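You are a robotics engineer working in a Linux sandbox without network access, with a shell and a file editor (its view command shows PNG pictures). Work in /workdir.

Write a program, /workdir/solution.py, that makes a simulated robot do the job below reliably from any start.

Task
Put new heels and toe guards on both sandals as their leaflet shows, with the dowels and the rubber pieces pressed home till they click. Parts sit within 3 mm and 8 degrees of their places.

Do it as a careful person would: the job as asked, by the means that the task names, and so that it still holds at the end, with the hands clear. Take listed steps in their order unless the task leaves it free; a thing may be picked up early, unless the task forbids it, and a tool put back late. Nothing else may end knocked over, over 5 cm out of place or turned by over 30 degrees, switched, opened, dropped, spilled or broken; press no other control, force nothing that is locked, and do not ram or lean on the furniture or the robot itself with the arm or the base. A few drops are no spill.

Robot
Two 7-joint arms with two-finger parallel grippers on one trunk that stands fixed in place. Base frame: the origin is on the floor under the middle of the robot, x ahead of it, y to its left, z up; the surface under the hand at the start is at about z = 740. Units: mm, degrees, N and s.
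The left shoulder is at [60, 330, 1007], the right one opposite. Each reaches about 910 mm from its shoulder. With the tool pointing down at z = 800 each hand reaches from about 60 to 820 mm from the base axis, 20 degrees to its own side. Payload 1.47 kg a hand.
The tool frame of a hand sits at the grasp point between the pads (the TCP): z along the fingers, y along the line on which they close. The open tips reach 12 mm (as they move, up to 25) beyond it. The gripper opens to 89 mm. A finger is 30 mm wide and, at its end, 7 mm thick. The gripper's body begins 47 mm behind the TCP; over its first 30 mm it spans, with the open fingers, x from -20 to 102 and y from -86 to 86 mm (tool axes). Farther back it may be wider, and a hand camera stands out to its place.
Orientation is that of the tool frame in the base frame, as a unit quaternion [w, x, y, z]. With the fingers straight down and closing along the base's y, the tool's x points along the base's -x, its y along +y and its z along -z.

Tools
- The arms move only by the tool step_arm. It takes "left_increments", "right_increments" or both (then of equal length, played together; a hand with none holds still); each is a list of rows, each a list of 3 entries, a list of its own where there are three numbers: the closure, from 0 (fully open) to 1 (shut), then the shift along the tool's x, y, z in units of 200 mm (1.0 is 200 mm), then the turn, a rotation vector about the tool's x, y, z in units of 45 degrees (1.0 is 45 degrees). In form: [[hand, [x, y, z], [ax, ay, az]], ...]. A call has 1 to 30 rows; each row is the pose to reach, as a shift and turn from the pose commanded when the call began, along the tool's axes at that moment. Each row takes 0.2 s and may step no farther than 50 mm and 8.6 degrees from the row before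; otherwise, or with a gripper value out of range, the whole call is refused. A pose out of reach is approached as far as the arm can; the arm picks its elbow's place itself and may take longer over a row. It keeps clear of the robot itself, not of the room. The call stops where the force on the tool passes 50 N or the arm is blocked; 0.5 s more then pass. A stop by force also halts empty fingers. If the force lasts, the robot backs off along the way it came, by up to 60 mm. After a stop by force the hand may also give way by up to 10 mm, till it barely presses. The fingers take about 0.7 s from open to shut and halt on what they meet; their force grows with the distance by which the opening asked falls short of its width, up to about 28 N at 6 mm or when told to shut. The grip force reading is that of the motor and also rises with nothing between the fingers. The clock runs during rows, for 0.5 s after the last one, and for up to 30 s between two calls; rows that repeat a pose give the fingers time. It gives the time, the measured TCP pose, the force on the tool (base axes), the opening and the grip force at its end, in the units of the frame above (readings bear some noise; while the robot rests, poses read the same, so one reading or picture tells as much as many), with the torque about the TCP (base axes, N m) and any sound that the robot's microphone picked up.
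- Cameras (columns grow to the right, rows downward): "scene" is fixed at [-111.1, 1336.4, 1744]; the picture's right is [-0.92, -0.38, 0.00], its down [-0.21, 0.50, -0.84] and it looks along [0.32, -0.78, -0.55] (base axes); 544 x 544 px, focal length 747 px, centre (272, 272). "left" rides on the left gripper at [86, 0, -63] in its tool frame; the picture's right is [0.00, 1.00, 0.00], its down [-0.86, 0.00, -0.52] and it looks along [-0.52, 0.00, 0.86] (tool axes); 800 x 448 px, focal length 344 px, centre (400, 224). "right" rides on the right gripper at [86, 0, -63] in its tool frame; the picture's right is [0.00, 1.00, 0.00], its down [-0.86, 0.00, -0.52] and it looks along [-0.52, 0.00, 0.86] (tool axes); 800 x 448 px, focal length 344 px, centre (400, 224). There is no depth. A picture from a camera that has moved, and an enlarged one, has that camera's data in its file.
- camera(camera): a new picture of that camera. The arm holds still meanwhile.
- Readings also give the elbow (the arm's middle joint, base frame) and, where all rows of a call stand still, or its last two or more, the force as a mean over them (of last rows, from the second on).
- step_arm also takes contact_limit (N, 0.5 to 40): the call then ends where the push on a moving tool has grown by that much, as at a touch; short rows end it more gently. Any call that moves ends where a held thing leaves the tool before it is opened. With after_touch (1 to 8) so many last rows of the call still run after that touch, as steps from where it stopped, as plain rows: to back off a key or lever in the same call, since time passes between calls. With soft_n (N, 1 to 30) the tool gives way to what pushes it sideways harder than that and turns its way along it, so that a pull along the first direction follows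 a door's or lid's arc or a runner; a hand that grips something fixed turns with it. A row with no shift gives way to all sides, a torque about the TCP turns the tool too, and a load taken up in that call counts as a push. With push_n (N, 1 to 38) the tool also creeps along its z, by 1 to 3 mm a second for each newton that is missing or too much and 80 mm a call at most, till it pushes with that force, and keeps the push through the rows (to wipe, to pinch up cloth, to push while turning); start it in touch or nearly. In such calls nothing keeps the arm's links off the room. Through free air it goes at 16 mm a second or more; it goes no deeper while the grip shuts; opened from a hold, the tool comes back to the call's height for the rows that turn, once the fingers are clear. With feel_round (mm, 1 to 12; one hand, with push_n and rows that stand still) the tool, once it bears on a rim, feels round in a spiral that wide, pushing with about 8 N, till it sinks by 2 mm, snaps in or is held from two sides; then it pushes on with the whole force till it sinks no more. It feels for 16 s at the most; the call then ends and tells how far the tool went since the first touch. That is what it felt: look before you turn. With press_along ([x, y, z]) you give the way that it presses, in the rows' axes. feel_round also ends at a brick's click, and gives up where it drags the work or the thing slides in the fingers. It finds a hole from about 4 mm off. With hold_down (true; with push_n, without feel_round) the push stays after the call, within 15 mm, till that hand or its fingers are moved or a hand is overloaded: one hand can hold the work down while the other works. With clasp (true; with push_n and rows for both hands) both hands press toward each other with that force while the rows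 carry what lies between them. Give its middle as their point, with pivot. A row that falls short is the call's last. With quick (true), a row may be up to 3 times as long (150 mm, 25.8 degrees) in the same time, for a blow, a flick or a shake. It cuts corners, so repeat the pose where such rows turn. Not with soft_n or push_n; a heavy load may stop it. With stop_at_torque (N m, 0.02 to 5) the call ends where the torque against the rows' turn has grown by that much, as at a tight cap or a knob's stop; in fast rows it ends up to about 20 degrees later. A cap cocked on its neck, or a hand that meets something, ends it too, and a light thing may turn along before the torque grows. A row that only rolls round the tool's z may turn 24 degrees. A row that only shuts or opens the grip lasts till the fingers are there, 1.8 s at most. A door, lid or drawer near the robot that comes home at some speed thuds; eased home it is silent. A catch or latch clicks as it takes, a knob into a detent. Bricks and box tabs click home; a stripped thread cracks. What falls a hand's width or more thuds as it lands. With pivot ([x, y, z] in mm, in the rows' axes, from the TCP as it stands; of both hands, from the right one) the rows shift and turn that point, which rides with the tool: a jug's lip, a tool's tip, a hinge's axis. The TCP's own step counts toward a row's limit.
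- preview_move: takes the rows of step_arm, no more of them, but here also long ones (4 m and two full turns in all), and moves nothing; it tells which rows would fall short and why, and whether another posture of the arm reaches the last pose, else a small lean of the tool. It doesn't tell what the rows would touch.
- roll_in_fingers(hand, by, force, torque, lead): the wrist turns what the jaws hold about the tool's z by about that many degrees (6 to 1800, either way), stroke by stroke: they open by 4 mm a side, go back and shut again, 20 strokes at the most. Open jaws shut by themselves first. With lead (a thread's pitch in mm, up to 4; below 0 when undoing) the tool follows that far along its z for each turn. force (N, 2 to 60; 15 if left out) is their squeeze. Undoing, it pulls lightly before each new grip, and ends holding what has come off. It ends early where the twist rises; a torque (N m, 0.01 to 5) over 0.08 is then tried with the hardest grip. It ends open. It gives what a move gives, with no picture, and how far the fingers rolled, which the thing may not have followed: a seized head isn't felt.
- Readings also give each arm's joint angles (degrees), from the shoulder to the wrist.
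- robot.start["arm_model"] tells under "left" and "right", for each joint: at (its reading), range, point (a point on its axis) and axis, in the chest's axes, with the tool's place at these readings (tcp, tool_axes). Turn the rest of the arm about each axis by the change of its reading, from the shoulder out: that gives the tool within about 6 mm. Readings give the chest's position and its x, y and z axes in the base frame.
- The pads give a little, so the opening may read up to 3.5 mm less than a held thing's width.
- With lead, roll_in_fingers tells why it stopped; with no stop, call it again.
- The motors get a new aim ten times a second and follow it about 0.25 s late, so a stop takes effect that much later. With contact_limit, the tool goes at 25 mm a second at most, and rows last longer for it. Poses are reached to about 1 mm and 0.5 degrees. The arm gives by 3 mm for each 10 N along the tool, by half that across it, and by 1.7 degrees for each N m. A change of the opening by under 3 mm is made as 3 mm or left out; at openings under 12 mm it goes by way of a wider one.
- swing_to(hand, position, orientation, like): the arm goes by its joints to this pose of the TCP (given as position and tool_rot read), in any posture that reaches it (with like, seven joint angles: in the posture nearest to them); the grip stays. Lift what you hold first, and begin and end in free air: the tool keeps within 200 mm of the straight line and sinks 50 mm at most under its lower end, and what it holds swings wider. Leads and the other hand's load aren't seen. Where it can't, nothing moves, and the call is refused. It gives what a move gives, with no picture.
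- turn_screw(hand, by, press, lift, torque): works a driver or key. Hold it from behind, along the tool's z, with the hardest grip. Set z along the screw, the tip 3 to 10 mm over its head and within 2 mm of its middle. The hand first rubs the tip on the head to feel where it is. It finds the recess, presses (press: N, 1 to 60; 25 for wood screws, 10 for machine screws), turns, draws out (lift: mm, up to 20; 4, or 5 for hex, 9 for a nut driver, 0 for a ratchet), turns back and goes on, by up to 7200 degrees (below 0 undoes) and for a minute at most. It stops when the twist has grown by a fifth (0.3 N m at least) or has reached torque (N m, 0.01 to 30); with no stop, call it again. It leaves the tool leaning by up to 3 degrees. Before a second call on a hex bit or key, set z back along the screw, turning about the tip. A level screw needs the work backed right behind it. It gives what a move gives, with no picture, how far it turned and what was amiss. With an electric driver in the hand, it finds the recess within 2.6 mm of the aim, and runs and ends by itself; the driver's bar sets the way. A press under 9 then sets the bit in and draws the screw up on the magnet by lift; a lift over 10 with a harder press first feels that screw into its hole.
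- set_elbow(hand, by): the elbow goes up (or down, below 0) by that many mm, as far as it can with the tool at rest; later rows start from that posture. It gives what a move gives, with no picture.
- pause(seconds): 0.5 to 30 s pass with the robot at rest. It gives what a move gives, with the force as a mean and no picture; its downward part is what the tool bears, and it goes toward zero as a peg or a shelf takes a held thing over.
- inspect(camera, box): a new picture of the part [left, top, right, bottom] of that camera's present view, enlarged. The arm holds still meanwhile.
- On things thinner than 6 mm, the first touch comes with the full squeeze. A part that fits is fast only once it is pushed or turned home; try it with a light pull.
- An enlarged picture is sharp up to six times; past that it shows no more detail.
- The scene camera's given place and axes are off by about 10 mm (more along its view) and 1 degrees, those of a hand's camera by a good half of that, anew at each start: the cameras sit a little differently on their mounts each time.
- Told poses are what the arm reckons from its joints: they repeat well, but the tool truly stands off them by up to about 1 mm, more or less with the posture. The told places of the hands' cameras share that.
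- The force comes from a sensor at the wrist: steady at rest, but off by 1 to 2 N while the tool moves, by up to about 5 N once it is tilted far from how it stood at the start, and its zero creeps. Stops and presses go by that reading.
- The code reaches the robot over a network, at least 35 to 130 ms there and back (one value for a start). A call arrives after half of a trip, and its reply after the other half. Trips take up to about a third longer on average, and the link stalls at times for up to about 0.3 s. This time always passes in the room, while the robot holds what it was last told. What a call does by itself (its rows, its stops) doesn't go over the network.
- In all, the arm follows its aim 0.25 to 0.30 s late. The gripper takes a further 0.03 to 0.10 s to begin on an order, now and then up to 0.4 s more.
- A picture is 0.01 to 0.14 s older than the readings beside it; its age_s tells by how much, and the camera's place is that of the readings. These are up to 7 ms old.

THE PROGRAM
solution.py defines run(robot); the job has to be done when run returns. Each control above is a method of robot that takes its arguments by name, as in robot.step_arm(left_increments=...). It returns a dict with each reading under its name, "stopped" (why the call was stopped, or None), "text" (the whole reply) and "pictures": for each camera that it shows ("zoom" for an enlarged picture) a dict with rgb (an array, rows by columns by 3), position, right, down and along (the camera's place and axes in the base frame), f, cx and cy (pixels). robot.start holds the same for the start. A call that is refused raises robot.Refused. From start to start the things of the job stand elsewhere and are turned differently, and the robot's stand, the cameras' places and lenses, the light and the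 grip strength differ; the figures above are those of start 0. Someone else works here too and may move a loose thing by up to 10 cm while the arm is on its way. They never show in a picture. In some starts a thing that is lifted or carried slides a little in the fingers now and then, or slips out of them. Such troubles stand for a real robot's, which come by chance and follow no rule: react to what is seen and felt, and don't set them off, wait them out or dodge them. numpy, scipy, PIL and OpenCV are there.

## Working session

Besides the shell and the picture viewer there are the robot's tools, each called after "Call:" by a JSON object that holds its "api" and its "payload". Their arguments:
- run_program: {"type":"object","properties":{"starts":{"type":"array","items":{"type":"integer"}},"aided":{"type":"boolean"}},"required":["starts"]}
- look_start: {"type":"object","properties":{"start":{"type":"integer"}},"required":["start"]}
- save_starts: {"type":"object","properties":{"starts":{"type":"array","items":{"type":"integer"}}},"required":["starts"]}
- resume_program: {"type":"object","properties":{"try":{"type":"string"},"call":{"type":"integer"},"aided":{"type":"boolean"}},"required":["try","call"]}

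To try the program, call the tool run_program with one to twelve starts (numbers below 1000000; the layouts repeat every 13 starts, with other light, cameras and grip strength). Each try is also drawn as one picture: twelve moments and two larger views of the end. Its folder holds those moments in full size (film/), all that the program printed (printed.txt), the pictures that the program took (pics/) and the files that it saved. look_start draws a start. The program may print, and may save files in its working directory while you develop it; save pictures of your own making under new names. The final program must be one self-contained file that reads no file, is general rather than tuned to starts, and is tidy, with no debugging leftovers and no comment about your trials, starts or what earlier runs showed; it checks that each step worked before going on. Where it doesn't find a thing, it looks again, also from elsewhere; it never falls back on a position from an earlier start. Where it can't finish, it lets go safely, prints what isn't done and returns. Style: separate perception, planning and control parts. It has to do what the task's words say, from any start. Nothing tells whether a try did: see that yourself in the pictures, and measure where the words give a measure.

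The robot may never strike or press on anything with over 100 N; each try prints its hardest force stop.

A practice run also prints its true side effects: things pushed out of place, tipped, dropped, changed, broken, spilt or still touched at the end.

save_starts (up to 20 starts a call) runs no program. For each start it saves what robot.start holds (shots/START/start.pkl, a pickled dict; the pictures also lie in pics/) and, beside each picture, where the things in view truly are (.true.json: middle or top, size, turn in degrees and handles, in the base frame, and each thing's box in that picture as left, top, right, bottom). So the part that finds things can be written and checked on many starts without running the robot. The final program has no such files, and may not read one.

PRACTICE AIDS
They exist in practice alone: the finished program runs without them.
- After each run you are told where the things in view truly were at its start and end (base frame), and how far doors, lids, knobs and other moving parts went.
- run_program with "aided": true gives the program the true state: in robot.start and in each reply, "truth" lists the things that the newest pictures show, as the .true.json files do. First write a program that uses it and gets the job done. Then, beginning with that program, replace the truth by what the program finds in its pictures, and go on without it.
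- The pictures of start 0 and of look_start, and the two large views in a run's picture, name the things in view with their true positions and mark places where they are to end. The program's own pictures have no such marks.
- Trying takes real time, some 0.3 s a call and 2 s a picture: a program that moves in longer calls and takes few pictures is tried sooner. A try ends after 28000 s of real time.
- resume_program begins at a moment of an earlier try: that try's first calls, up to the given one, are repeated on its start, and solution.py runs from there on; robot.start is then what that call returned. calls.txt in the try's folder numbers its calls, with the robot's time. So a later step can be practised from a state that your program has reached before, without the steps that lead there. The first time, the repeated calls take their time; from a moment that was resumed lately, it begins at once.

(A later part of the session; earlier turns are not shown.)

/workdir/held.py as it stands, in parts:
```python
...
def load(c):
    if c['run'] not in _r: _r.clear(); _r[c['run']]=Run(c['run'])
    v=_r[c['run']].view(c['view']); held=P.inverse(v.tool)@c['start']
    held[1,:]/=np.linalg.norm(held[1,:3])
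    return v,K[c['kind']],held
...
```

Call:
{"api": "run_program", "payload": {"starts": [404,403,509,510,501,506,515,507,504,517,500,514]}}

```text
start 404: the program ran to its end; ended at 650 s after 392 calls; force stops 0; side effects: none; picture: runs/042_start404/film.png
truly, at the start (base frame, mm): heel lift middle [409.0, 156.0, 744.0], turned -111.0 degrees; heel block middle [502.0, 147.0, 755.0], turned -82.0 degrees; heel lift middle [414.0, 245.0, 744.0], turned 16.0 degrees; heel block middle [649.0, 149.0, 755.0], turned 63.0 degrees; dowel middle [379.0, 59.0, 773.0], turned -104.0 degrees; dowel middle [368.0, 15.0, 773.0], turned -104.0 degrees; heel tip middle [541.0, -199.0, 745.0], turned -105.0 degrees; toe guard middle [427.0, -142.0, 745.0], turned -93.0 degrees; dowel middle [357.0, -28.0, 773.0], turned -104.0 degrees; dowel middle [346.0, -72.0, 773.0], turned -104.0 degrees; heel tip middle [662.0, -207.0, 745.0], turned 156.0 degrees; toe guard middle [462.0, -232.0, 745.0], turned 85.0 degrees; dowel block middle [362.0, -7.0, 751.0], turned -104.0 degrees; battery pack middle [400.0, 350.0, 751.0], turned -90.0 degrees; phone middle [510.0, 350.0, 779.0], turned -90.0 degrees; foam cover middle [580.0, 315.0, 766.0], turned -90.0 degrees
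truly, at the end (base frame, mm): heel lift middle [478.0, 51.0, 819.0], turned -90.0 degrees; heel block middle [479.0, 49.0, 838.0], turned -90.0 degrees; heel lift middle [478.0, -70.0, 819.0], turned -91.0 degrees; heel block middle [478.0, -70.0, 838.0], turned -90.0 degrees; dowel middle [480.0, -81.0, 831.0], turned -108.0 degrees; dowel middle [480.0, -59.0, 831.0], turned -90.0 degrees; toe guard middle [659.0, -70.0, 858.0], turned -90.0 degrees; dowel middle [480.0, 39.0, 831.0], turned -90.0 degrees; dowel middle [480.0, 61.0, 831.0], turned -90.0 degrees; phone middle [510.0, 350.0, 779.0], turned -90.0 degrees; battery pack middle [400.0, 350.0, 751.0], turned -90.0 degrees; ring light parts board middle [580.0, 350.0, 752.0], turned -90.0 degrees; foam cover middle [580.0, 315.0, 766.0], turned -90.0 degrees; upper pole middle [650.0, 305.0, 781.0], turned -90.0 degrees
All parts are on.
calls 392 real 967

start 403: the program ran to its end; ended at 666 s after 394 calls; force stops 0; side effects: none; picture: runs/042_start403/film.png
truly, at the start (base frame, mm): heel lift middle [288.0, 224.0, 744.0], turned -175.0 degrees; heel block middle [456.0, 162.0, 755.0], turned 76.0 degrees; heel lift middle [375.0, 205.0, 744.0], turned -89.0 degrees; heel block middle [554.0, 141.0, 755.0], turned -158.0 degrees; dowel middle [287.0, 84.0, 773.0], turned -107.0 degrees; dowel middle [274.0, 41.0, 773.0], turned -107.0 degrees; heel tip middle [467.0, -194.0, 745.0], turned 81.0 degrees; toe guard middle [254.0, -150.0, 745.0], turned -116.0 degrees; dowel middle [261.0, -3.0, 773.0], turned -107.0 degrees; dowel middle [248.0, -46.0, 773.0], turned -107.0 degrees; heel tip middle [565.0, -199.0, 745.0], turned 15.0 degrees; toe guard middle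 [377.0, -165.0, 745.0], turned -108.0 degrees; foam cover middle [480.0, 315.0, 766.0], turned -90.0 degrees; phone middle [410.0, 350.0, 779.0], turned -90.0 degrees; upper pole middle [550.0, 305.0, 781.0], turned -90.0 degrees; microphone middle [480.0, 395.0, 786.0], turned -90.0 degrees
truly, at the end (base frame, mm): heel lift middle [378.0, -70.0, 819.0], turned -91.0 degrees; heel block middle [379.0, 49.0, 838.0], turned -90.0 degrees; heel lift middle [379.0, 49.0, 819.0], turned -90.0 degrees; heel block middle [378.0, -70.0, 838.0], turned -90.0 degrees; dowel middle [380.0, -81.0, 831.0], turned -90.0 degrees; dowel middle [380.0, -59.0, 831.0], turned -90.0 degrees; heel tip middle [379.0, 50.0, 859.0], turned -90.0 degrees; toe guard middle [559.0, -70.0, 858.0], turned -90.0 degrees; dowel middle [380.0, 39.0, 831.0], turned -90.0 degrees; dowel middle [380.0, 61.0, 831.0], turned -90.0 degrees; heel tip middle [379.0, -70.0, 859.0], turned -90.0 degrees; toe guard middle [560.0, 50.0, 858.0], turned -90.0 degrees; microphone middle [480.0, 395.0, 786.0], turned -90.0 degrees; ring light base middle [440.0, 550.0, 756.0], turned -90.0 degrees; lower pole middle [550.0, 395.0, 789.0], turned -90.0 degrees; phone middle [410.0, 350.0, 779.0], turned -90.0 degrees
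heel block on the left sandal: the fingers shut to 44.4 mm, not to 55.1
All parts are on.
calls 394 real 1021

start 509: the program ran to its end; ended at 601 s after 376 calls; force stops 0; side effects: none; picture: runs/042_start509/film.png
truly, at the start (base frame, mm): heel lift middle [379.0, 217.0, 744.0], turned 148.0 degrees; heel block middle [592.0, 195.0, 755.0], turned 135.0 degrees; heel lift middle [433.0, 131.0, 744.0], turned -78.0 degrees; heel block middle [682.0, 188.0, 755.0], turned -150.0 degrees; dowel middle [339.0, 90.0, 773.0], turned -88.0 degrees; dowel middle [340.0, 45.0, 773.0], turned -88.0 degrees; heel tip middle [694.0, -233.0, 745.0], turned -1.0 degrees; toe guard middle [525.0, -217.0, 745.0], turned 176.0 degrees; dowel middle [342.0, 0.0, 773.0], turned -88.0 degrees; dowel middle [343.0, -45.0, 773.0], turned -88.0 degrees; heel tip middle [449.0, -179.0, 745.0], turned 147.0 degrees; toe guard middle [598.0, -209.0, 745.0], turned -123.0 degrees; dowel block middle [341.0, 22.0, 751.0], turned -88.0 degrees; battery pack middle [400.0, 350.0, 751.0], turned -90.0 degrees; phone middle [510.0, 350.0, 779.0], turned -90.0 degrees
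truly, at the end (base frame, mm): heel lift middle [479.0, -70.0, 819.0], turned -90.0 degrees; heel block middle [479.0, -70.0, 838.0], turned -90.0 degrees; dowel middle [480.0, -81.0, 831.0], turned -60.0 degrees; dowel middle [480.0, -59.0, 831.0], turned -62.0 degrees; heel tip middle [479.0, -70.0, 859.0], turned -90.0 degrees; toe guard middle [659.0, -70.0, 858.0], turned -90.0 degrees; heel tip middle [479.0, 50.0, 859.0], turned -90.0 degrees; toe guard middle [660.0, 50.0, 858.0], turned -90.0 degrees; microphone middle [580.0, 395.0, 786.0], turned -90.0 degrees; phone middle [510.0, 350.0, 779.0], turned -90.0 degrees; battery pack middle [400.0, 350.0, 751.0], turned -90.0 degrees; lower pole middle [650.0, 395.0, 789.0], turned -90.0 degrees; ring light parts board middle [580.0, 350.0, 752.0], turned -90.0 degrees; foam cover middle [580.0, 315.0, 766.0], turned -90.0 degrees
All parts are on.
calls 376 real 870

start 510: the program ran to its end; ended at 645 s after 403 calls; force stops 0; side effects: none; picture: runs/042_start510/film.png
truly, at the start (base frame, mm): heel lift middle [255.0, 199.0, 744.0], turned -8.0 degrees; heel block middle [482.0, 148.0, 755.0], turned 5.0 degrees; heel lift middle [379.0, 177.0, 744.0], turned -39.0 degrees; heel block middle [563.0, 202.0, 755.0], turned -173.0 degrees; dowel middle [318.0, 78.0, 773.0], turned -91.0 degrees; dowel middle [317.0, 33.0, 773.0], turned -91.0 degrees; heel tip middle [405.0, -239.0, 745.0], turned -154.0 degrees; toe guard middle [236.0, -127.0, 745.0], turned -98.0 degrees; dowel middle [316.0, -12.0, 773.0], turned -91.0 degrees; dowel middle [315.0, -57.0, 773.0], turned -91.0 degrees; heel tip middle [587.0, -197.0, 745.0], turned 40.0 degrees; toe guard middle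 [497.0, -188.0, 745.0], turned -83.0 degrees; foam cover middle [480.0, 315.0, 766.0], turned -90.0 degrees; phone middle [410.0, 350.0, 779.0], turned -90.0 degrees; upper pole middle [550.0, 305.0, 781.0], turned -90.0 degrees; microphone middle [480.0, 395.0, 786.0], turned -90.0 degrees
truly, at the end (base frame, mm): heel lift middle [378.0, -69.0, 819.0], turned -90.0 degrees; heel block middle [378.0, -70.0, 838.0], turned -90.0 degrees; heel lift middle [379.0, 51.0, 819.0], turned -90.0 degrees; heel block middle [379.0, 50.0, 838.0], turned -90.0 degrees; dowel middle [380.0, -81.0, 831.0], turned -120.0 degrees; dowel middle [380.0, -59.0, 831.0], turned -165.0 degrees; heel tip middle [379.0, 50.0, 859.0], turned -90.0 degrees; toe guard middle [559.0, -70.0, 858.0], turned -90.0 degrees; dowel middle [380.0, 39.0, 831.0], turned -90.0 degrees; dowel middle [380.0, 61.0, 831.0], turned -135.0 degrees; heel tip middle [379.0, -70.0, 859.0], turned -90.0 degrees; toe guard middle [559.0, 50.0, 858.0], turned -90.0 degrees; microphone middle [480.0, 395.0, 786.0], turned -90.0 degrees; lower pole middle [550.0, 395.0, 789.0], turned -90.0 degrees; phone middle [410.0, 350.0, 779.0], turned -90.0 degrees; ring light parts board middle [480.0, 350.0, 752.0], turned -90.0 degrees
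All parts are on.
calls 403 real 929

start 501: the program ran to its end; ended at 761 s after 449 calls; force stops 0; side effects: none; picture: runs/042_start501/film.png
truly, at the start (base frame, mm): heel lift middle [288.0, 195.0, 744.0], turned -5.0 degrees; heel block middle [599.0, 174.0, 755.0], turned 64.0 degrees; heel lift middle [413.0, 206.0, 744.0], turned -115.0 degrees; heel block middle [623.0, 266.0, 755.0], turned -161.0 degrees; dowel middle [338.0, 109.0, 773.0], turned -92.0 degrees; dowel middle [337.0, 64.0, 773.0], turned -92.0 degrees; heel tip middle [444.0, -113.0, 745.0], turned 6.0 degrees; toe guard middle [362.0, -167.0, 745.0], turned -1.0 degrees; dowel middle [335.0, 19.0, 773.0], turned -92.0 degrees; dowel middle [334.0, -26.0, 773.0], turned -92.0 degrees; heel tip middle [562.0, -160.0, 745.0], turned 62.0 degrees; toe guard middle [290.0, -88.0, 745.0], turned -87.0 degrees; phone middle [460.0, 400.0, 779.0], turned -90.0 degrees; battery pack middle [350.0, 400.0, 751.0], turned -90.0 degrees; foam cover middle [530.0, 365.0, 766.0], turned -90.0 degrees; microphone middle [530.0, 445.0, 786.0], turned -90.0 degrees
truly, at the end (base frame, mm): heel lift middle [429.0, -21.0, 819.0], turned -90.0 degrees; heel block middle [428.0, 100.0, 838.0], turned -91.0 degrees; heel lift middle [428.0, 99.0, 819.0], turned -90.0 degrees; heel block middle [429.0, -20.0, 838.0], turned -90.0 degrees; dowel middle [430.0, -31.0, 831.0], turned -90.0 degrees; dowel middle [430.0, -9.0, 831.0], turned -90.0 degrees; heel tip middle [429.0, -20.0, 859.0], turned -90.0 degrees; toe guard middle [609.0, 100.0, 858.0], turned -90.0 degrees; dowel middle [430.0, 89.0, 831.0], turned -90.0 degrees; dowel middle [430.0, 111.0, 831.0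], turned -91.0 degrees; heel tip middle [429.0, 100.0, 859.0], turned -90.0 degrees; toe guard middle [609.0, -20.0, 858.0], turned -90.0 degrees; microphone middle [530.0, 445.0, 786.0], turned -90.0 degrees; phone middle [460.0, 400.0, 779.0], turned -90.0 degrees; lower pole middle [600.0, 445.0, 789.0], turned -90.0 degrees; ring light base middle [490.0, 600.0, 756.0], turned -90.0 degrees
heel lift on the right sandal: it left the fingers
heel tip on the right sandal: the fingers shut to 35.6 mm, not to 47.1
All parts are on.
calls 449 real 1081

start 506: the program ran to its end; ended at 616 s after 374 calls; force stops 0; side effects: none; picture: runs/042_start506/film.png
truly, at the start (base frame, mm): heel lift middle [273.0, 220.0, 744.0], turned -39.0 degrees; heel block middle [387.0, 143.0, 755.0], turned 109.0 degrees; heel lift middle [288.0, 129.0, 744.0], turned -68.0 degrees; heel block middle [528.0, 193.0, 755.0], turned 77.0 degrees; dowel middle [289.0, 53.0, 773.0], turned -92.0 degrees; dowel middle [287.0, 8.0, 773.0], turned -92.0 degrees; heel tip middle [479.0, -185.0, 745.0], turned -101.0 degrees; toe guard middle [374.0, -218.0, 745.0], turned -69.0 degrees; dowel middle [286.0, -37.0, 773.0], turned -92.0 degrees; dowel middle [284.0, -82.0, 773.0], turned -92.0 degrees; heel tip middle [569.0, -225.0, 745.0], turned -147.0 degrees; toe guard middle [287.0, -192.0, 745.0], turned 76.0 degrees; dowel block middle [287.0, -14.0, 751.0], turned -92.0 degrees; phone middle [410.0, 350.0, 779.0], turned -90.0 degrees; foam cover middle [480.0, 315.0, 766.0], turned -90.0 degrees; upper pole middle [550.0, 305.0, 781.0], turned -90.0 degrees
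truly, at the end (base frame, mm): heel lift middle [378.0, -71.0, 819.0], turned -90.0 degrees; heel block middle [378.0, -70.0, 838.0], turned -90.0 degrees; heel lift middle [379.0, 49.0, 819.0], turned -90.0 degrees; heel block middle [379.0, 50.0, 838.0], turned -90.0 degrees; dowel middle [380.0, -81.0, 831.0], turned -90.0 degrees; dowel middle [380.0, -59.0, 831.0], turned -90.0 degrees; heel tip middle [379.0, -70.0, 859.0], turned -90.0 degrees; toe guard middle [560.0, 50.0, 858.0], turned -90.0 degrees; dowel middle [380.0, 39.0, 831.0], turned -91.0 degrees; dowel middle [380.0, 61.0, 831.0], turned -90.0 degrees; heel tip middle [379.0, 50.0, 859.0], turned -90.0 degrees; toe guard middle [559.0, -70.0, 858.0], turned -90.0 degrees; ring light base middle [440.0, 550.0, 756.0], turned -90.0 degrees; lower pole middle [550.0, 395.0, 789.0], turned -90.0 degrees; phone middle [410.0, 350.0, 779.0], turned -90.0 degrees; ring light parts board middle [480.0, 350.0, 752.0], turned -90.0 degrees
All parts are on.
calls 374 real 916

start 515: the program ran to its end; ended at 703 s after 422 calls; force stops 0; side effects: none; picture: runs/042_start515/film.png
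truly, at the start (base frame, mm): heel lift middle [297.0, 138.0, 744.0], turned 92.0 degrees; heel block middle [447.0, 193.0, 755.0], turned 112.0 degrees; heel lift middle [327.0, 247.0, 744.0], turned -177.0 degrees; heel block middle [546.0, 137.0, 755.0], turned 129.0 degrees; dowel middle [288.0, 52.0, 773.0], turned -97.0 degrees; dowel middle [283.0, 7.0, 773.0], turned -97.0 degrees; heel tip middle [627.0, -229.0, 745.0], turned 98.0 degrees; toe guard middle [448.0, -182.0, 745.0], turned 40.0 degrees; dowel middle [277.0, -38.0, 773.0], turned -97.0 degrees; dowel middle [271.0, -82.0, 773.0], turned -97.0 degrees; heel tip middle [532.0, -148.0, 745.0], turned -117.0 degrees; toe guard middle [551.0, -219.0, 745.0], turned -169.0 degrees; phone middle [410.0, 350.0, 779.0], turned -90.0 degrees; dowel block middle [280.0, -15.0, 751.0], turned -97.0 degrees; foam cover middle [480.0, 315.0, 766.0], turned -90.0 degrees; upper pole middle [550.0, 305.0, 781.0], turned -90.0 degrees
truly, at the end (base frame, mm): heel lift middle [378.0, 50.0, 819.0], turned -91.0 degrees; heel block middle [379.0, 49.0, 838.0], turned -90.0 degrees; heel lift middle [379.0, -70.0, 819.0], turned -90.0 degrees; heel block middle [379.0, -71.0, 838.0], turned -90.0 degrees; dowel middle [380.0, -81.0, 831.0], turned -66.0 degrees; dowel middle [380.0, -59.0, 831.0], turned -90.0 degrees; heel tip middle [379.0, 50.0, 859.0], turned -90.0 degrees; toe guard middle [559.0, -70.0, 858.0], turned -90.0 degrees; dowel middle [380.0, 39.0, 831.0], turned -90.0 degrees; dowel middle [380.0, 61.0, 831.0], turned -90.0 degrees; heel tip middle [379.0, -70.0, 859.0], turned -90.0 degrees; toe guard middle [560.0, 50.0, 858.0], turned -90.0 degrees; microphone middle [480.0, 395.0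, 786.0], turned -90.0 degrees; ring light base middle [440.0, 550.0, 756.0], turned -90.0 degrees; lower pole middle [550.0, 395.0, 789.0], turned -90.0 degrees; phone middle [410.0, 350.0, 779.0], turned -90.0 degrees
heel lift on the left sandal: something is in the fingers' way to the heel lift
All parts are on.
calls 422 real 1038

start 507: the program ran to its end; ended at 680 s after 410 calls; force stops 0; side effects: none; picture: runs/042_start507/film.png
truly, at the start (base frame, mm): heel lift middle [288.0, 224.0, 744.0], turned -175.0 degrees; heel block middle [456.0, 162.0, 755.0], turned 76.0 degrees; heel lift middle [375.0, 205.0, 744.0], turned -89.0 degrees; heel block middle [554.0, 141.0, 755.0], turned -158.0 degrees; dowel middle [287.0, 84.0, 773.0], turned -107.0 degrees; dowel middle [274.0, 41.0, 773.0], turned -107.0 degrees; heel tip middle [467.0, -194.0, 745.0], turned 81.0 degrees; toe guard middle [254.0, -150.0, 745.0], turned -116.0 degrees; dowel middle [261.0, -3.0, 773.0], turned -107.0 degrees; dowel middle [248.0, -46.0, 773.0], turned -107.0 degrees; heel tip middle [565.0, -199.0, 745.0], turned 15.0 degrees; toe guard middle [377.0, -165.0, 745.0], turned -108.0 degrees; foam cover middle [480.0, 315.0, 766.0], turned -90.0 degrees; phone middle [410.0, 350.0, 779.0], turned -90.0 degrees; upper pole middle [550.0, 305.0, 781.0], turned -90.0 degrees; microphone middle [480.0, 395.0, 786.0], turned -90.0 degrees
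truly, at the end (base frame, mm): heel lift middle [379.0, -70.0, 819.0], turned -90.0 degrees; heel block middle [379.0, 50.0, 838.0], turned -90.0 degrees; heel lift middle [379.0, 50.0, 819.0], turned -90.0 degrees; heel block middle [379.0, -70.0, 838.0], turned -91.0 degrees; dowel middle [380.0, -81.0, 831.0], turned -90.0 degrees; dowel middle [380.0, -59.0, 831.0], turned -90.0 degrees; heel tip middle [379.0, 50.0, 859.0], turned -89.0 degrees; toe guard middle [559.0, -70.0, 858.0], turned -90.0 degrees; dowel middle [380.0, 39.0, 831.0], turned -90.0 degrees; dowel middle [380.0, 61.0, 831.0], turned -90.0 degrees; heel tip middle [379.0, -70.0, 859.0], turned -90.0 degrees; toe guard middle [560.0, 50.0, 858.0], turned -90.0 degrees; microphone middle [480.0, 395.0, 786.0], turned -90.0 degrees; ring light base middle [440.0, 550.0, 756.0], turned -90.0 degrees; lower pole middle [550.0, 395.0, 789.0], turned -90.0 degrees; phone middle [410.0, 350.0, 779.0], turned -90.0 degrees
heel lift on the left sandal: it left the fingers
All parts are on.
calls 410 real 983

start 504: the program ran to its end; ended at 749 s after 435 calls; force stops 0; side effects: none; picture: runs/042_start504/film.png
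truly, at the start (base frame, mm): heel lift middle [413.0, 109.0, 744.0], turned -138.0 degrees; heel block middle [555.0, 119.0, 755.0], turned 125.0 degrees; heel lift middle [439.0, 203.0, 744.0], turned -84.0 degrees; heel block middle [708.0, 104.0, 755.0], turned 108.0 degrees; dowel middle [425.0, 7.0, 773.0], turned -90.0 degrees; dowel middle [425.0, -38.0, 773.0], turned -90.0 degrees; heel tip middle [685.0, -199.0, 745.0], turned 52.0 degrees; toe guard middle [426.0, -190.0, 745.0], turned -149.0 degrees; dowel middle [425.0, -83.0, 773.0], turned -90.0 degrees; dowel middle [425.0, -128.0, 773.0], turned -90.0 degrees; heel tip middle [638.0, -284.0, 745.0], turned 40.0 degrees; toe guard middle [512.0, -253.0, 745.0], turned -149.0 degrees; dowel block middle [425.0, -60.0, 751.0], turned -90.0 degrees; battery pack middle [450.0, 300.0, 751.0], turned -90.0 degrees; phone middle [560.0, 300.0, 779.0], turned -90.0 degrees; foam cover middle [630.0, 265.0, 766.0], turned -90.0 degrees
truly, at the end (base frame, mm): heel lift middle [528.0, -120.0, 819.0], turned -90.0 degrees; heel block middle [528.0, 0.0, 838.0], turned -90.0 degrees; heel lift middle [529.0, 0.0, 819.0], turned -90.0 degrees; heel block middle [528.0, -120.0, 838.0], turned -91.0 degrees; dowel middle [530.0, -131.0, 831.0], turned -90.0 degrees; dowel middle [530.0, -109.0, 831.0], turned -61.0 degrees; heel tip middle [529.0, -120.0, 859.0], turned -90.0 degrees; toe guard middle [709.0, -120.0, 858.0], turned -89.0 degrees; dowel middle [530.0, -11.0, 831.0], turned -90.0 degrees; dowel middle [530.0, 11.0, 831.0], turned -90.0 degrees; heel tip middle [529.0, 0.0, 859.0], turned -90.0 degrees; ring light base middle [590.0, 500.0, 756.0], turned -90.0 degrees; phone middle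 [560.0, 300.0, 779.0], turned -90.0 degrees; microphone middle [630.0, 345.0, 786.0], turned -90.0 degrees; battery pack middle [450.0, 300.0, 751.0], turned -90.0 degrees; lower pole middle [700.0, 345.0, 789.0], turned -90.0 degrees
heel lift on the left sandal: it left the fingers
heel tip on the left sandal: the fingers shut to 38.8 mm, not to 49.7
All parts are on.
calls 435 real 1116

start 517: the program ran to its end; ended at 662 s after 407 calls; force stops 0; side effects: none; picture: runs/042_start517/film.png
truly, at the start (base frame, mm): heel lift middle [413.0, 109.0, 744.0], turned -138.0 degrees; heel block middle [555.0, 119.0, 755.0], turned 125.0 degrees; heel lift middle [439.0, 203.0, 744.0], turned -84.0 degrees; heel block middle [708.0, 104.0, 755.0], turned 108.0 degrees; dowel middle [425.0, 7.0, 773.0], turned -90.0 degrees; dowel middle [425.0, -38.0, 773.0], turned -90.0 degrees; heel tip middle [685.0, -199.0, 745.0], turned 52.0 degrees; toe guard middle [426.0, -190.0, 745.0], turned -149.0 degrees; dowel middle [425.0, -83.0, 773.0], turned -90.0 degrees; dowel middle [425.0, -128.0, 773.0], turned -90.0 degrees; heel tip middle [638.0, -284.0, 745.0], turned 40.0 degrees; toe guard middle [512.0, -253.0, 745.0], turned -149.0 degrees; battery pack middle [450.0, 300.0, 751.0], turned -90.0 degrees; phone middle [560.0, 300.0, 779.0], turned -90.0 degrees; dowel block middle [425.0, -60.0, 751.0], turned -90.0 degrees; foam cover middle [630.0, 265.0, 766.0], turned -90.0 degrees
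truly, at the end (base frame, mm): heel lift middle [529.0, 0.0, 819.0], turned -90.0 degrees; heel block middle [529.0, 0.0, 838.0], turned -90.0 degrees; heel lift middle [529.0, -121.0, 819.0], turned -90.0 degrees; heel block middle [529.0, -120.0, 838.0], turned -90.0 degrees; dowel middle [530.0, -131.0, 831.0], turned -90.0 degrees; dowel middle [530.0, -109.0, 831.0], turned -90.0 degrees; heel tip middle [529.0, -120.0, 859.0], turned -90.0 degrees; toe guard middle [709.0, -120.0, 858.0], turned -90.0 degrees; dowel middle [530.0, -11.0, 831.0], turned -90.0 degrees; dowel middle [530.0, 11.0, 831.0], turned -90.0 degrees; toe guard middle [709.0, 0.0, 858.0], turned -90.0 degrees; phone middle [560.0, 300.0, 779.0], turned -90.0 degrees; battery pack middle [450.0, 300.0, 751.0], turned -90.0 degrees; ring light parts board middle [630.0, 300.0, 752.0], turned -90.0 degrees; foam cover middle [630.0, 265.0, 766.0], turned -90.0 degrees
heel lift on the right sandal: it left the fingers
All parts are on.
calls 407 real 1016

start 500: the program ran to its end; ended at 577 s after 365 calls; force stops 0; side effects: none; picture: runs/042_start500/film.png
truly, at the start (base frame, mm): heel lift middle [311.0, 53.0, 744.0], turned 71.0 degrees; heel block middle [421.0, 50.0, 755.0], turned -122.0 degrees; heel lift middle [302.0, 151.0, 744.0], turned -147.0 degrees; heel block middle [509.0, 54.0, 755.0], turned -85.0 degrees; dowel middle [281.0, -21.0, 773.0], turned -78.0 degrees; dowel middle [291.0, -65.0, 773.0], turned -78.0 degrees; heel tip middle [431.0, -300.0, 745.0], turned -149.0 degrees; toe guard middle [290.0, -293.0, 745.0], turned -155.0 degrees; dowel middle [300.0, -109.0, 773.0], turned -78.0 degrees; dowel middle [310.0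, -153.0, 773.0], turned -78.0 degrees; heel tip middle [529.0, -291.0, 745.0], turned -140.0 degrees; toe guard middle [358.0, -264.0, 745.0], turned -91.0 degrees; phone middle [410.0, 250.0, 779.0], turned -90.0 degrees; foam cover middle [480.0, 215.0, 766.0], turned -90.0 degrees; dowel block middle [296.0, -87.0, 751.0], turned -78.0 degrees; upper pole middle [550.0, 205.0, 781.0], turned -90.0 degrees
truly, at the end (base frame, mm): heel lift middle [378.0, -51.0, 819.0], turned -91.0 degrees; heel block middle [379.0, -51.0, 838.0], turned -91.0 degrees; heel lift middle [378.0, -170.0, 819.0], turned -90.0 degrees; heel block middle [379.0, -171.0, 838.0], turned -91.0 degrees; dowel middle [380.0, -181.0, 831.0], turned -90.0 degrees; dowel middle [380.0, -159.0, 831.0], turned -90.0 degrees; heel tip middle [379.0, -170.0, 859.0], turned -90.0 degrees; toe guard middle [559.0, -170.0, 858.0], turned -90.0 degrees; heel tip middle [379.0, -50.0, 859.0], turned -90.0 degrees; toe guard middle [559.0, -50.0, 858.0], turned -90.0 degrees; ring light base middle [440.0, 450.0, 756.0], turned -90.0 degrees; microphone middle [480.0, 295.0, 786.0], turned -90.0 degrees; lower pole middle [550.0, 295.0, 789.0], turned -90.0 degrees; phone arm middle [306.0, 641.0, 753.0], turned -90.0 degrees; ring light leaflet middle [734.0, 450.0, 873.0], turned -90.0 degrees; phone middle [410.0, 250.0, 779.0], turned -90.0 degrees
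All parts are on.
calls 365 real 838

start 514: the program ran to its end; ended at 621 s after 372 calls; force stops 0; side effects: none; picture: runs/042_start514/film.png
truly, at the start (base frame, mm): heel lift middle [288.0, 195.0, 744.0], turned -5.0 degrees; heel block middle [599.0, 174.0, 755.0], turned 64.0 degrees; heel lift middle [413.0, 206.0, 744.0], turned -115.0 degrees; heel block middle [623.0, 266.0, 755.0], turned -161.0 degrees; dowel middle [338.0, 109.0, 773.0], turned -92.0 degrees; dowel middle [337.0, 64.0, 773.0], turned -92.0 degrees; heel tip middle [444.0, -113.0, 745.0], turned 6.0 degrees; toe guard middle [362.0, -167.0, 745.0], turned -1.0 degrees; dowel middle [335.0, 19.0, 773.0], turned -92.0 degrees; dowel middle [334.0, -26.0, 773.0], turned -92.0 degrees; heel tip middle [562.0, -160.0, 745.0], turned 62.0 degrees; toe guard middle [290.0, -88.0, 745.0], turned -87.0 degrees; phone middle [460.0, 400.0, 779.0], turned -90.0 degrees; foam cover middle [530.0, 365.0, 766.0], turned -90.0 degrees; battery pack middle [350.0, 400.0, 751.0], turned -90.0 degrees; dowel block middle [336.0, 42.0, 751.0], turned -92.0 degrees
truly, at the end (base frame, mm): heel lift middle [428.0, -20.0, 819.0], turned -90.0 degrees; heel block middle [428.0, 100.0, 838.0], turned -90.0 degrees; heel lift middle [428.0, 100.0, 819.0], turned -90.0 degrees; heel block middle [429.0, -21.0, 838.0], turned -91.0 degrees; dowel middle [430.0, -31.0, 831.0], turned -90.0 degrees; dowel middle [430.0, -9.0, 831.0], turned -90.0 degrees; heel tip middle [429.0, -20.0, 859.0], turned -90.0 degrees; toe guard middle [610.0, 100.0, 858.0], turned -90.0 degrees; dowel middle [430.0, 89.0, 831.0], turned -90.0 degrees; dowel middle [430.0, 111.0, 831.0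], turned -90.0 degrees; heel tip middle [429.0, 100.0, 859.0], turned -90.0 degrees; toe guard middle [609.0, -20.0, 858.0], turned -90.0 degrees; microphone middle [530.0, 445.0, 786.0], turned -90.0 degrees; phone middle [460.0, 400.0, 779.0], turned -90.0 degrees; lower pole middle [600.0, 445.0, 789.0], turned -90.0 degrees; ring light base middle [490.0, 600.0, 756.0], turned -90.0 degrees
All parts are on.
calls 372 real 953
```

View /workdir/runs/042_start404/film.png

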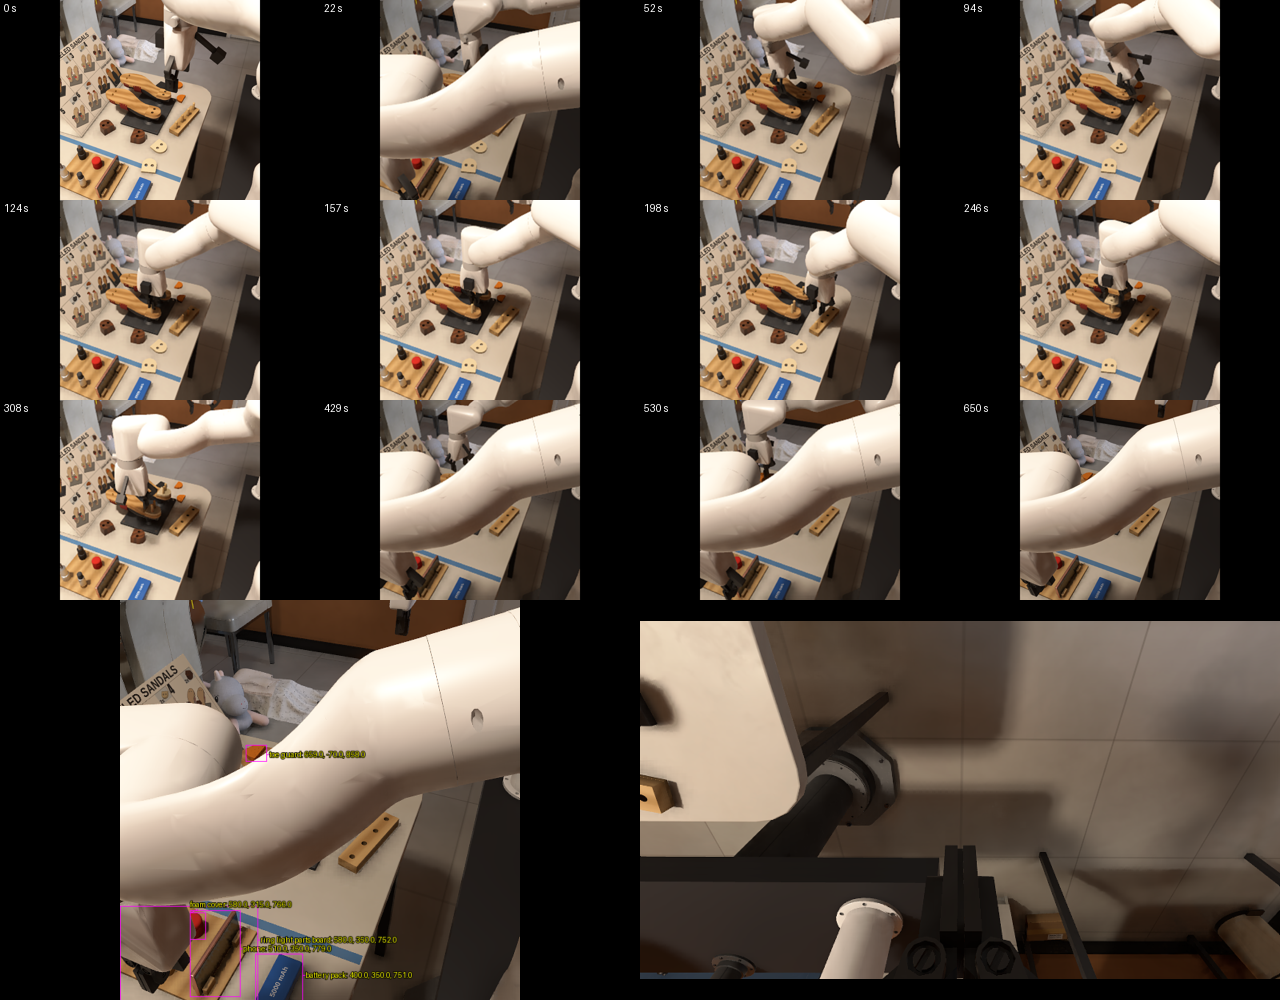

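```bash
cd /workdir && cat nt.sh && ls runs/042_start404 runs/042_start404/film && for s in 404 403 509 510 501 506 515 507 504 517 500 514; do echo $s snaps $(grep -c "snap\|click" runs/042_start$s/trace.txt) pops $(grep -c "pop" runs/042_start$s/trace.txt) thud $(grep -c "thud" runs/042_start$s/trace.txt); done
```

```text
#!/bin/bash
grep -v '^   #' /workdir/runs/$1/trace.txt | grep -E "$2" | sed -e 's/np.float64//' -e 's/array//' -e 's/\(\.[0-9][0-9]\)[0-9]*/\1/g' -e 's/, / /g' | cut -c1-${3:-150}
runs/042_start404:
calls.txt
film
film.png
log.pkl
pics
printed.txt
solution.py
trace.txt

runs/042_start404/film:
00_0s.png
01_22s.png
02_52s.png
03_94s.png
04_124s.png
05_157s.png
06_198s.png
07_246s.png
08_308s.png
09_429s.png
10_530s.png
11_650s.png
404 snaps 8 pops 0 thud 0
403 snaps 8 pops 0 thud 0
509 snaps 8 pops 0 thud 0
510 snaps 8 pops 0 thud 0
501 snaps 8 pops 0 thud 0
506 snaps 8 pops 0 thud 0
515 snaps 8 pops 0 thud 0
507 snaps 8 pops 0 thud 0
504 snaps 8 pops 0 thud 1
517 snaps 8 pops 0 thud 1
500 snaps 8 pops 0 thud 0
514 snaps 8 pops 0 thud 0
```

```bash
cd /workdir && for s in 404 403 509 510 501 506 515 507 504 517 500 514; do echo -n "$s: "; bash nt.sh 042_start$s "END" | tail -4 | sed 's/.*END//' | tr '\n' '|'; echo; done; python3 - <<'EOF'
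import pickle,glob,numpy as np
L=[];R=[]
for f in sorted(glob.glob('shots/*/start.pkl')):
    s=pickle.load(open(f,'rb')); L.append(s['left_position']+s['left_tool_rot']); R.append(s['right_position']+s['right_tool_rot'])
L=np.array(L);R=np.array(R); np.set_printoptions(suppress=True,precision=2,linewidth=150)
print(len(L),L.min(0),L.max(0),R.min(0),R.max(0),np.linalg.norm((L-R)[:,:2],axis=1).min(),sep='\n')
EOF
for s in 403 501 515 504 507 517; do echo == $s; bash nt.sh 042_start$s "TROUBLE|BLOCKED|UNSURE|SHORT|SWING" 130; done
```

```text
404:  False 0.32 38.0| False 0.22 39.1| False 0.82 40.1| False 0.07 40.3|
403:  False 0.16 38.8| False 0.46 38.9| False 0.56 39.2| False 0.76 38.9|
509:  False -0.03 39.0| False 0.17 40.3| False -0.03 40.1| False 0.27 38.4|
510:  False -0.08 40.0| False 0.02 39.2| False 0.02 38.8| False 0.32 39.0|
501:  False 0.44 42.2| False 0.24 39.4| False -0.06 40.9| False 0.28 41.1|
506:  False 0.02 39.2| False -0.08 42.0| False 0.22 38.3| False 0.32 42.2|
515:  False 0.31 39.1| False 0.51 39.1| False 0.61 38.9| False 0.51 38.8|
507:  False 1.05 39.5| False 0.85 39.4| False 1.45 38.4| False 1.25 39.7|
504:  False 0.04 39.1| False -0.16 38.8| False 0.58 1.6| False 0.14 38.3|
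517:  False 0.45 39.4| False 0.55 39.0| False 1.18 2.8| False 0.85 38.0|
500:  False -0.15 38.2| False -0.15 40.1| False 0.05 38.1| False -0.05 41.1|
514:  False 0.47 38.5| False 0.77 38.8| False 0.87 40.2| False 0.7 40.5|
33
[ 325.5   31.2 1034.1   -0.    -0.     1.    -0. ]
[ 435.9  279.8 1139.7    0.     0.     1.     0. ]
[ 341.1 -311.  1035.5    0.    -0.     1.    -0. ]
[ 507.2  -66.  1137.2    0.     0.     1.     0. ]
256.55790769337045
== 403
SHORT [-0.66 4.18 -0.61 -0.02 -0.16 1.36] [35.7 4.1 -12.7 134.5 1.4 41.5 96.9]
TROUBLE Trouble('the fingers shut to 44.4 mm not to 55.1')
== 501
TROUBLE Slipped('it left the fingers')
SHORT [-1.21 -1.48 0.7 -0.32 -0.06 -0.14] [44.6 42.2 18.0 83.3 -14.6 56.4 -24.3]
SHORT [-0.44 3.6 0.55 -0.09 -0.21 0.56] [11.9 26.5 3.2 102.4 4.7 52.2 75.3]
SHORT [-3.38 1.47 -0.62 0.03 -0.16 0.83] [10.6 27.1 -4.0 101.6 2.6 51.3 112.6]
SHORT [-1.57 -7.55 -2.1 0.06 -0.09 0.99] [-31.2 -9.0 7.6 117.5 1.3 71.3 -136.4]
TROUBLE Trouble('the fingers shut to 35.6 mm not to 47.1')
== 515
TROUBLE Trouble("something is in the fingers' way to the heel lift")
SHORT [-0.78 -2.82 -0.23 -0.16 -0.0 1.05] [52.1 -28.4 -38.3 163.1 -25.5 43.0 -51.6]
SHORT [0.78 0.13 -1.95 -0.38 0.06 0.1] [47.6 6.4 -28.5 130.4 29.1 28.8 124.3]
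SHORT [-0.2 1.7 -1.6 0.0 0.0 -0.16] [32.6 -17.2 -50.1 118.8 -13.7 72.8 -102.1]
== 504
TROUBLE Slipped('it left the fingers')
TROUBLE Trouble('the fingers shut to 38.8 mm not to 49.7')
SHORT [-1.42 0.94 -1.3 0.16 0.04 -0.18] [36.0 31.1 -26.4 109.1 19.3 44.1 61.2]
SHORT [254.3 -379.5 12.1 0.11 0.34 0.0] [19.9 56.9 -8.4 24.1 7.1 98.8 16.4]
== 507
TROUBLE Slipped('it left the fingers')
SHORT [-2.17 -12.54 -1.2 0.23 -0.12 1.26] [-38.2 -8.5 14.5 116.9 2.3 71.1 -133.7]
SHORT [-1.58 -1.35 -2.15 0.1 0.06 0.03] [17.1 -32.9 29.9 166.6 22.6 45.0 -38.2]
== 517
TROUBLE Slipped('it left the fingers')
SHORT [253.56 -379.09 9.8 0.34 0.34 -0.0] [19.3 59.7 -7.9 18.5 7.1 101.6 16.7]
```

```bash
cd /workdir && grep -n "PRESS" runs/042_start504/trace.txt | tail -3 | cut -c1-150; n=$(grep -n "PRESS" runs/042_start504/trace.txt | tail -2 | head -1 | cut -d: -f1); sed -n "$((n-6)),$((n+26))p" runs/042_start504/trace.txt | cut -c1-260
```

```text
545:PRESS [530.0, -119.48, 887.56, 127.28, 127.28, 0.0]
562:PRESS [709.7, 0.66, 890.72, 177.27, -0.0, 31.26]
580:PRESS [704.0, -119.34, 887.06, 180.0, -0.0, 0.0]
END False -0.16 38.8
   #395 r 8 695.9 [530.8, -119.3, 887.9] F [-1.1, -0.6, 4.5] w 0.0 j7 -71.6 
   #396 r 4 697.3 [531.2, -119.4, 924.0] F [0.1, 0.2, 0.6] w 0.0 j7 -70.3 
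   #397 r 22 702.4 [710.0, 0.5, 911.5] F [0.3, 0.5, 1.3] w 0.0 j7 18.3 
   #398 set_elbow {'hand': 'right', 'by': 300}
ELBOW [40.8, 44.0, -17.5, 70.5, 3.1, 49.3, 28.1] [0.59, -0.24, 0.13, 0.02, -0.08, -0.11]
PRESS [709.7, 0.66, 890.72, 177.27, -0.0, 31.26]
   #399 r 9 706.2 [710.2, 1.3, 891.3] F [0.3, 0.4, 1.8] w 0.0 j7 28.3 ['stopped in row 9 (right hand): the force on the tool changed by as much as was asked; the commanded pose now l']
   #400 r 1 707.0 [710.1, 1.2, 891.3] F [1.3, 1.6, 4.3] w 0.0 j7 28.2 
   #401 r 1 708.1 [710.0, 1.2, 891.1] F [0.1, 0.8, 7.4] w 0.0 j7 28.2 
   #402 r 1 708.9 [710.1, 1.3, 891.0] F [-1.9, -0.3, 10.6] w 0.0 j7 28.9 
   #403 r 1 709.8 [710.0, 1.2, 891.0] F [-1.3, -0.3, 13.5] w 0.0 j7 29.0 
   #404 r 1 710.6 [710.0, 1.1, 890.9] F [-0.4, 1.1, 15.5] w 0.0 j7 28.2 
   #405 r 1 711.4 [709.9, 1.1, 890.9] F [-0.3, 0.9, 18.7] w 0.0 j7 28.2 
   #406 r 1 712.2 [710.1, 1.2, 890.8] F [-1.8, 0.3, 21.1] w 0.0 j7 28.5 
   #407 r 1 713.1 [710.0, 1.2, 890.8] F [-0.8, 0.6, 23.3] w 0.0 j7 28.5 
   #408 r 1 713.9 [710.1, 1.2, 890.8] F [-0.7, 1.2, 26.6] w 0.0 j7 28.6 
   #409 r 1 714.8 [710.0, 0.9, 890.8] F [-2.6, 1.0, 30.1] w 0.0 j7 28.6 
   #410 r 1 715.6 [709.9, 1.1, 890.8] F [-1.5, -0.4, 32.0] w 0.0 j7 28.8 
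   #411 r 1 717.0 [710.4, 1.4, 891.3] F [-1.0, 0.0, 2.9] w 0.0 j7 28.6 ['stops so far: 1', 'stopped in row 1 (right hand): the arm was blocked; the commanded pose is now the measured one']
END False 0.58 1.6
   #412 r 2 718.0 [710.6, 1.5, 891.2] F [-1.0, -0.1, 3.5] w 0.0 j7 28.6 ['stops so far: 1']
   #413 r 4 719.4 [710.8, 0.7, 925.4] F [0.4, 0.7, 1.1] w 0.0 j7 28.3 ['stops so far: 1']
   #414 r 12 722.5 [704.3, -119.4, 906.9] F [0.6, 0.6, 0.8] w 0.0 j7 13.7 ['stops so far: 1']
PRESS [704.0, -119.34, 887.06, 180.0, -0.0, 0.0]
   #415 r 9 725.0 [704.3, -119.6, 887.5] F [0.4, 0.5, 1.4] w 0.0 j7 13.6 ['stops so far: 1', 'stopped in row 9 (right hand): the force on the tool changed by as much as was asked; the commanded pose now l']
   #416 r 1 725.8 [704.3, -119.6, 887.4] F [-1.3, -0.1, 4.8] w 0.0 j7 13.5 ['stops so far: 1']
   #417 r 1 726.6 [704.4, -119.3, 887.3] F [-0.9, -0.5, 7.9] w 0.0 j7 14.3 ['stops so far: 1']
   #418 r 1 727.5 [704.4, -119.5, 887.3] F [-0.6, -0.3, 11.3] w 0.0 j7 14.0 ['stops so far: 1']
   #419 r 1 728.3 [704.4, -119.5, 887.2] F [-2.5, -0.7, 15.3] w 0.0 j7 14.0 ['stops so far: 1']
   #420 r 1 729.1 [704.4, -119.3, 887.1] F [-2.0, -0.4, 18.3] w 0.0 j7 13.9 ['stops so far: 1']
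   #421 r 1 730.0 [704.3, -119.5, 887.1] F [-1.9, -0.9, 21.2] w 0.0 j7 13.6 ['stops so far: 1']
   #422 r 1 730.8 [704.3, -119.5, 887.1] F [-1.0, -1.6, 24.1] w 0.0 j7 13.6 ['stops so far: 1']
```

```bash
cd /workdir && n=$(grep -n "fingers shut to 44.4" runs/042_start403/trace.txt | head -1 | cut -d: -f1); sed -n "$((n-10)),$((n+16))p" runs/042_start403/trace.txt | cut -c1-200; cat devtail.py
```

```text
   #180 l 23 306.0 [459.1, 159.9, 843.8] F [0.1, 0.4, -0.2] w 71.3 j7 96.9 
   #181 l 3 307.2 [459.1, 159.8, 843.9] F [0.0, 0.3, -0.2] w 71.3 j7 96.9 
SHORT [-0.66, 4.18, -0.61, -0.02, -0.16, 1.36] [35.7, 4.1, -12.7, 134.5, 1.4, 41.5, 96.9]
   #182 l 5 309.0 [455.5, 161.1, 842.9] F [0.0, 0.3, -0.4] w 71.3 j7 99.4 
   #183 camera {'camera': 'left'}
SIGHT heel block [453.78, 161.94, 740.55, 0.0, 0.0, 166.12] 0.93
   #184 l 1 310.5 [455.5, 161.1, 842.9] F [-0.1, 0.3, -0.4] w 71.3 j7 99.4 
   #185 l 16 314.4 [455.8, 161.6, 773.7] F [0.1, 0.2, -0.3] w 71.3 j7 95.4 
   #186 l 1 315.7 [455.6, 161.7, 773.5] F [0.0, 0.3, -0.3] w 44.4 j7 95.4 
   #187 l 1 316.7 [455.6, 161.7, 773.5] F [-0.1, 0.1, -0.3] w 71.3 j7 95.4 
TROUBLE Trouble('the fingers shut to 44.4 mm, not to 55.1')
CHECKPOINT 187
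   #188 l 3 318.0 [455.6, 161.7, 773.5] F [-0.1, 0.2, -0.4] w 71.3 j7 95.4 
   #189 l 6 319.8 [456.3, 161.4, 834.4] F [0.1, 0.3, -0.5] w 71.3 j7 98.7 
   #190 r 3 321.1 [449.9, -500.1, 1020.1] F [0.0, -0.2, 0.5] w 88.8 j7 74.4 
   #191 l 15 324.7 [455.3, 119.8, 942.3] F [-0.1, 0.4, -0.9] w 88.8 j7 137.2 
   #192 camera {'camera': 'left'}
STOCK heel lift [] 0
STOCK heel tip [] 2
STOCK toe guard [] 2
STOCK dowel block [] 1
LEAD 0 0.31 [459.82, 209.38, 750.06]
LEAD 0 0.31 [459.82, 209.38, 750.06]
   #193 l 10 333.5 [409.5, 137.9, 941.7] F [-0.2, 0.5, -0.9] w 88.8 j7 140.1 
   #194 camera {'camera': 'left'}
LEAD 1 0.63 [471.07, 218.43, 750.68]
   #195 l 13 341.6 [471.2, 218.4, 905.9] F [0.0, 0.3, -0.5] w 88.8 j7 122.8 
# ---- development only: records what happens
import pickle as _pickle, time as _time, traceback as _tb, sys as _sys
_LOG = {"calls": [], "views": [], "fits": []}
_TXT = open("trace.txt", "w")
def note(*a):
    print(*[np.round(x, 2).tolist() if isinstance(x, (np.ndarray, float, np.floating)) else x for x in a], file=_TXT); _TXT.flush()
def _six(p): return np.r_[place_of(p), rotation_vector(p)]
class _Rec:
    def __init__(s, robot):
        s._r = robot; s.start = robot.start; s.Refused = robot.Refused; s.n = 0; s.k = 0; s.truth = robot.start.get("truth")
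        for k, p in robot.start.get("pictures", {}).items(): p["n"] = 0; p["name"] = k; p["k"] = 0
        _LOG["rec"] = s
    def __getattr__(s, name):
        def call(**k):
            r = getattr(s._r, name)(**k); s.n += 1
            for kk, p in r.get("pictures", {}).items(): s.k += 1; p["n"] = s.n; p["name"] = kk; p["k"] = s.k
            if r.get("truth") is not None: s.truth = r["truth"]
            _LOG["calls"].append((s.n, name, k, {a: b for a, b in r.items() if a != "pictures"}))
            if name == "step_arm":
                h = "left" if "left_increments" in k else "right"
                ex = [l[:110] for l in r["text"].split("\n") if not l.startswith(("left", "right", "chest", "clock", "truth"))]
                note("   #%d" % s.n, h[0], len(k[h + "_increments"]), r["clock"], r[h + "_position"], "F", r[h + "_wrist_force"], "w", r[h + "_grip_width"], "j7", r[h + "_joint angles"][6], ex or "")
            else: note("   #%d" % s.n, name, k)
            return r
        return call
_view_init = View.__init__
def _vi(self, picture, tcp, opening, mount, *a):
    _view_init(self, picture, tcp, opening, mount, *a)
    self.n = len(_LOG["views"])
    _LOG["views"].append(dict(picture={k: v for k, v in picture.items() if k != "rgb"}, tcp=tcp, opening=opening, mount=mount,
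                              truth=_LOG["rec"].truth, caller=[f.name for f in _tb.extract_stack()[-6:-1]]))
View.__init__ = _vi
_fit_shape = fit_shape
def fit_shape(view, shape, pose, freedom, *a, **k):
    f = _fit_shape(view, shape, pose, freedom, *a, **k)
    view = view[-1] if isinstance(view, list) else view
    pts = shape.edges(carry(inverse(f.pose), view.eye))[0]
    w = carry(f.pose, pts)
    _LOG["fits"].append(dict(view=view.n, start=pose, pose=f.pose, support=f.support, freedom=freedom, px=np.float32(view.project(w[view.shows(w)])),
                             caller=_sys._getframe(1).f_code.co_name))
    return f
_run = run
def run(robot):
    t = _time.time()
    try:
        (globals().get("experiment") or _run)(_Rec(robot))
    except Exception:
        _tb.print_exc(file=_TXT); _TXT.flush(); print("EXC", repr(_sys.exc_info()[1]), [f.name for f in _tb.extract_tb(_sys.exc_info()[2])][2:])
    finally:
        _LOG["pictures"] = _LOG["rec"].k; n = _LOG.pop("rec").n
        _pickle.dump(_LOG, open("log.pkl", "wb"))
        print("calls", n, "real", round(_time.time() - t))
def _freeze(o):
    if isinstance(o, Kind): return ("__kind", o.name)
    if isinstance(o, _Rec): return ("__robot",)
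    if isinstance(o, (Arm, Bench, Part, Reach, Job, Crew, Scout)): return ("__obj", id(o), type(o).__name__, {k: _freeze(v) for k, v in o.__dict__.items() if k != "readings"})
    if isinstance(o, list): return [_freeze(x) for x in o]
    if type(o) is tuple: return ("__tuple", [_freeze(x) for x in o])
    if isinstance(o, dict): return {k: _freeze(v) for k, v in o.items()}
    return o
def _thaw(o, robot, readings, seen):
    if isinstance(o, tuple) and o and isinstance(o[0], str):
        if o[0] == "__kind": return {k.name: k for k in (DOWEL, RACK) + FLAT_KINDS}[o[1]]
        if o[0] == "__robot": return robot
        if o[0] == "__tuple": return tuple(_thaw(x, robot, readings, seen) for x in o[1])
        if o[0] == "__obj":
            if o[1] not in seen:
                x = seen[o[1]] = object.__new__(globals()[o[2]])
                x.__dict__.update({k: _thaw(v, robot, readings, seen) for k, v in o[3].items()})
                if o[2] == "Arm": x.readings = readings
            return seen[o[1]]
    if isinstance(o, list): return [_thaw(x, robot, readings, seen) for x in o]
    if isinstance(o, dict): return {k: _thaw(v, robot, readings, seen) for k, v in o.items()}
    return o
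def checkpoint(job):
    n = _LOG["rec"].n
    _LOG.setdefault("checkpoints", {})[n] = _freeze(job); note("CHECKPOINT", n)
def restore(robot, folder, n):
    robot.n = n
    return _thaw(_pickle.load(open("/workdir/runs/%s/log.pkl" % folder, "rb"))["checkpoints"][n], robot, dict(robot.start), {})
```

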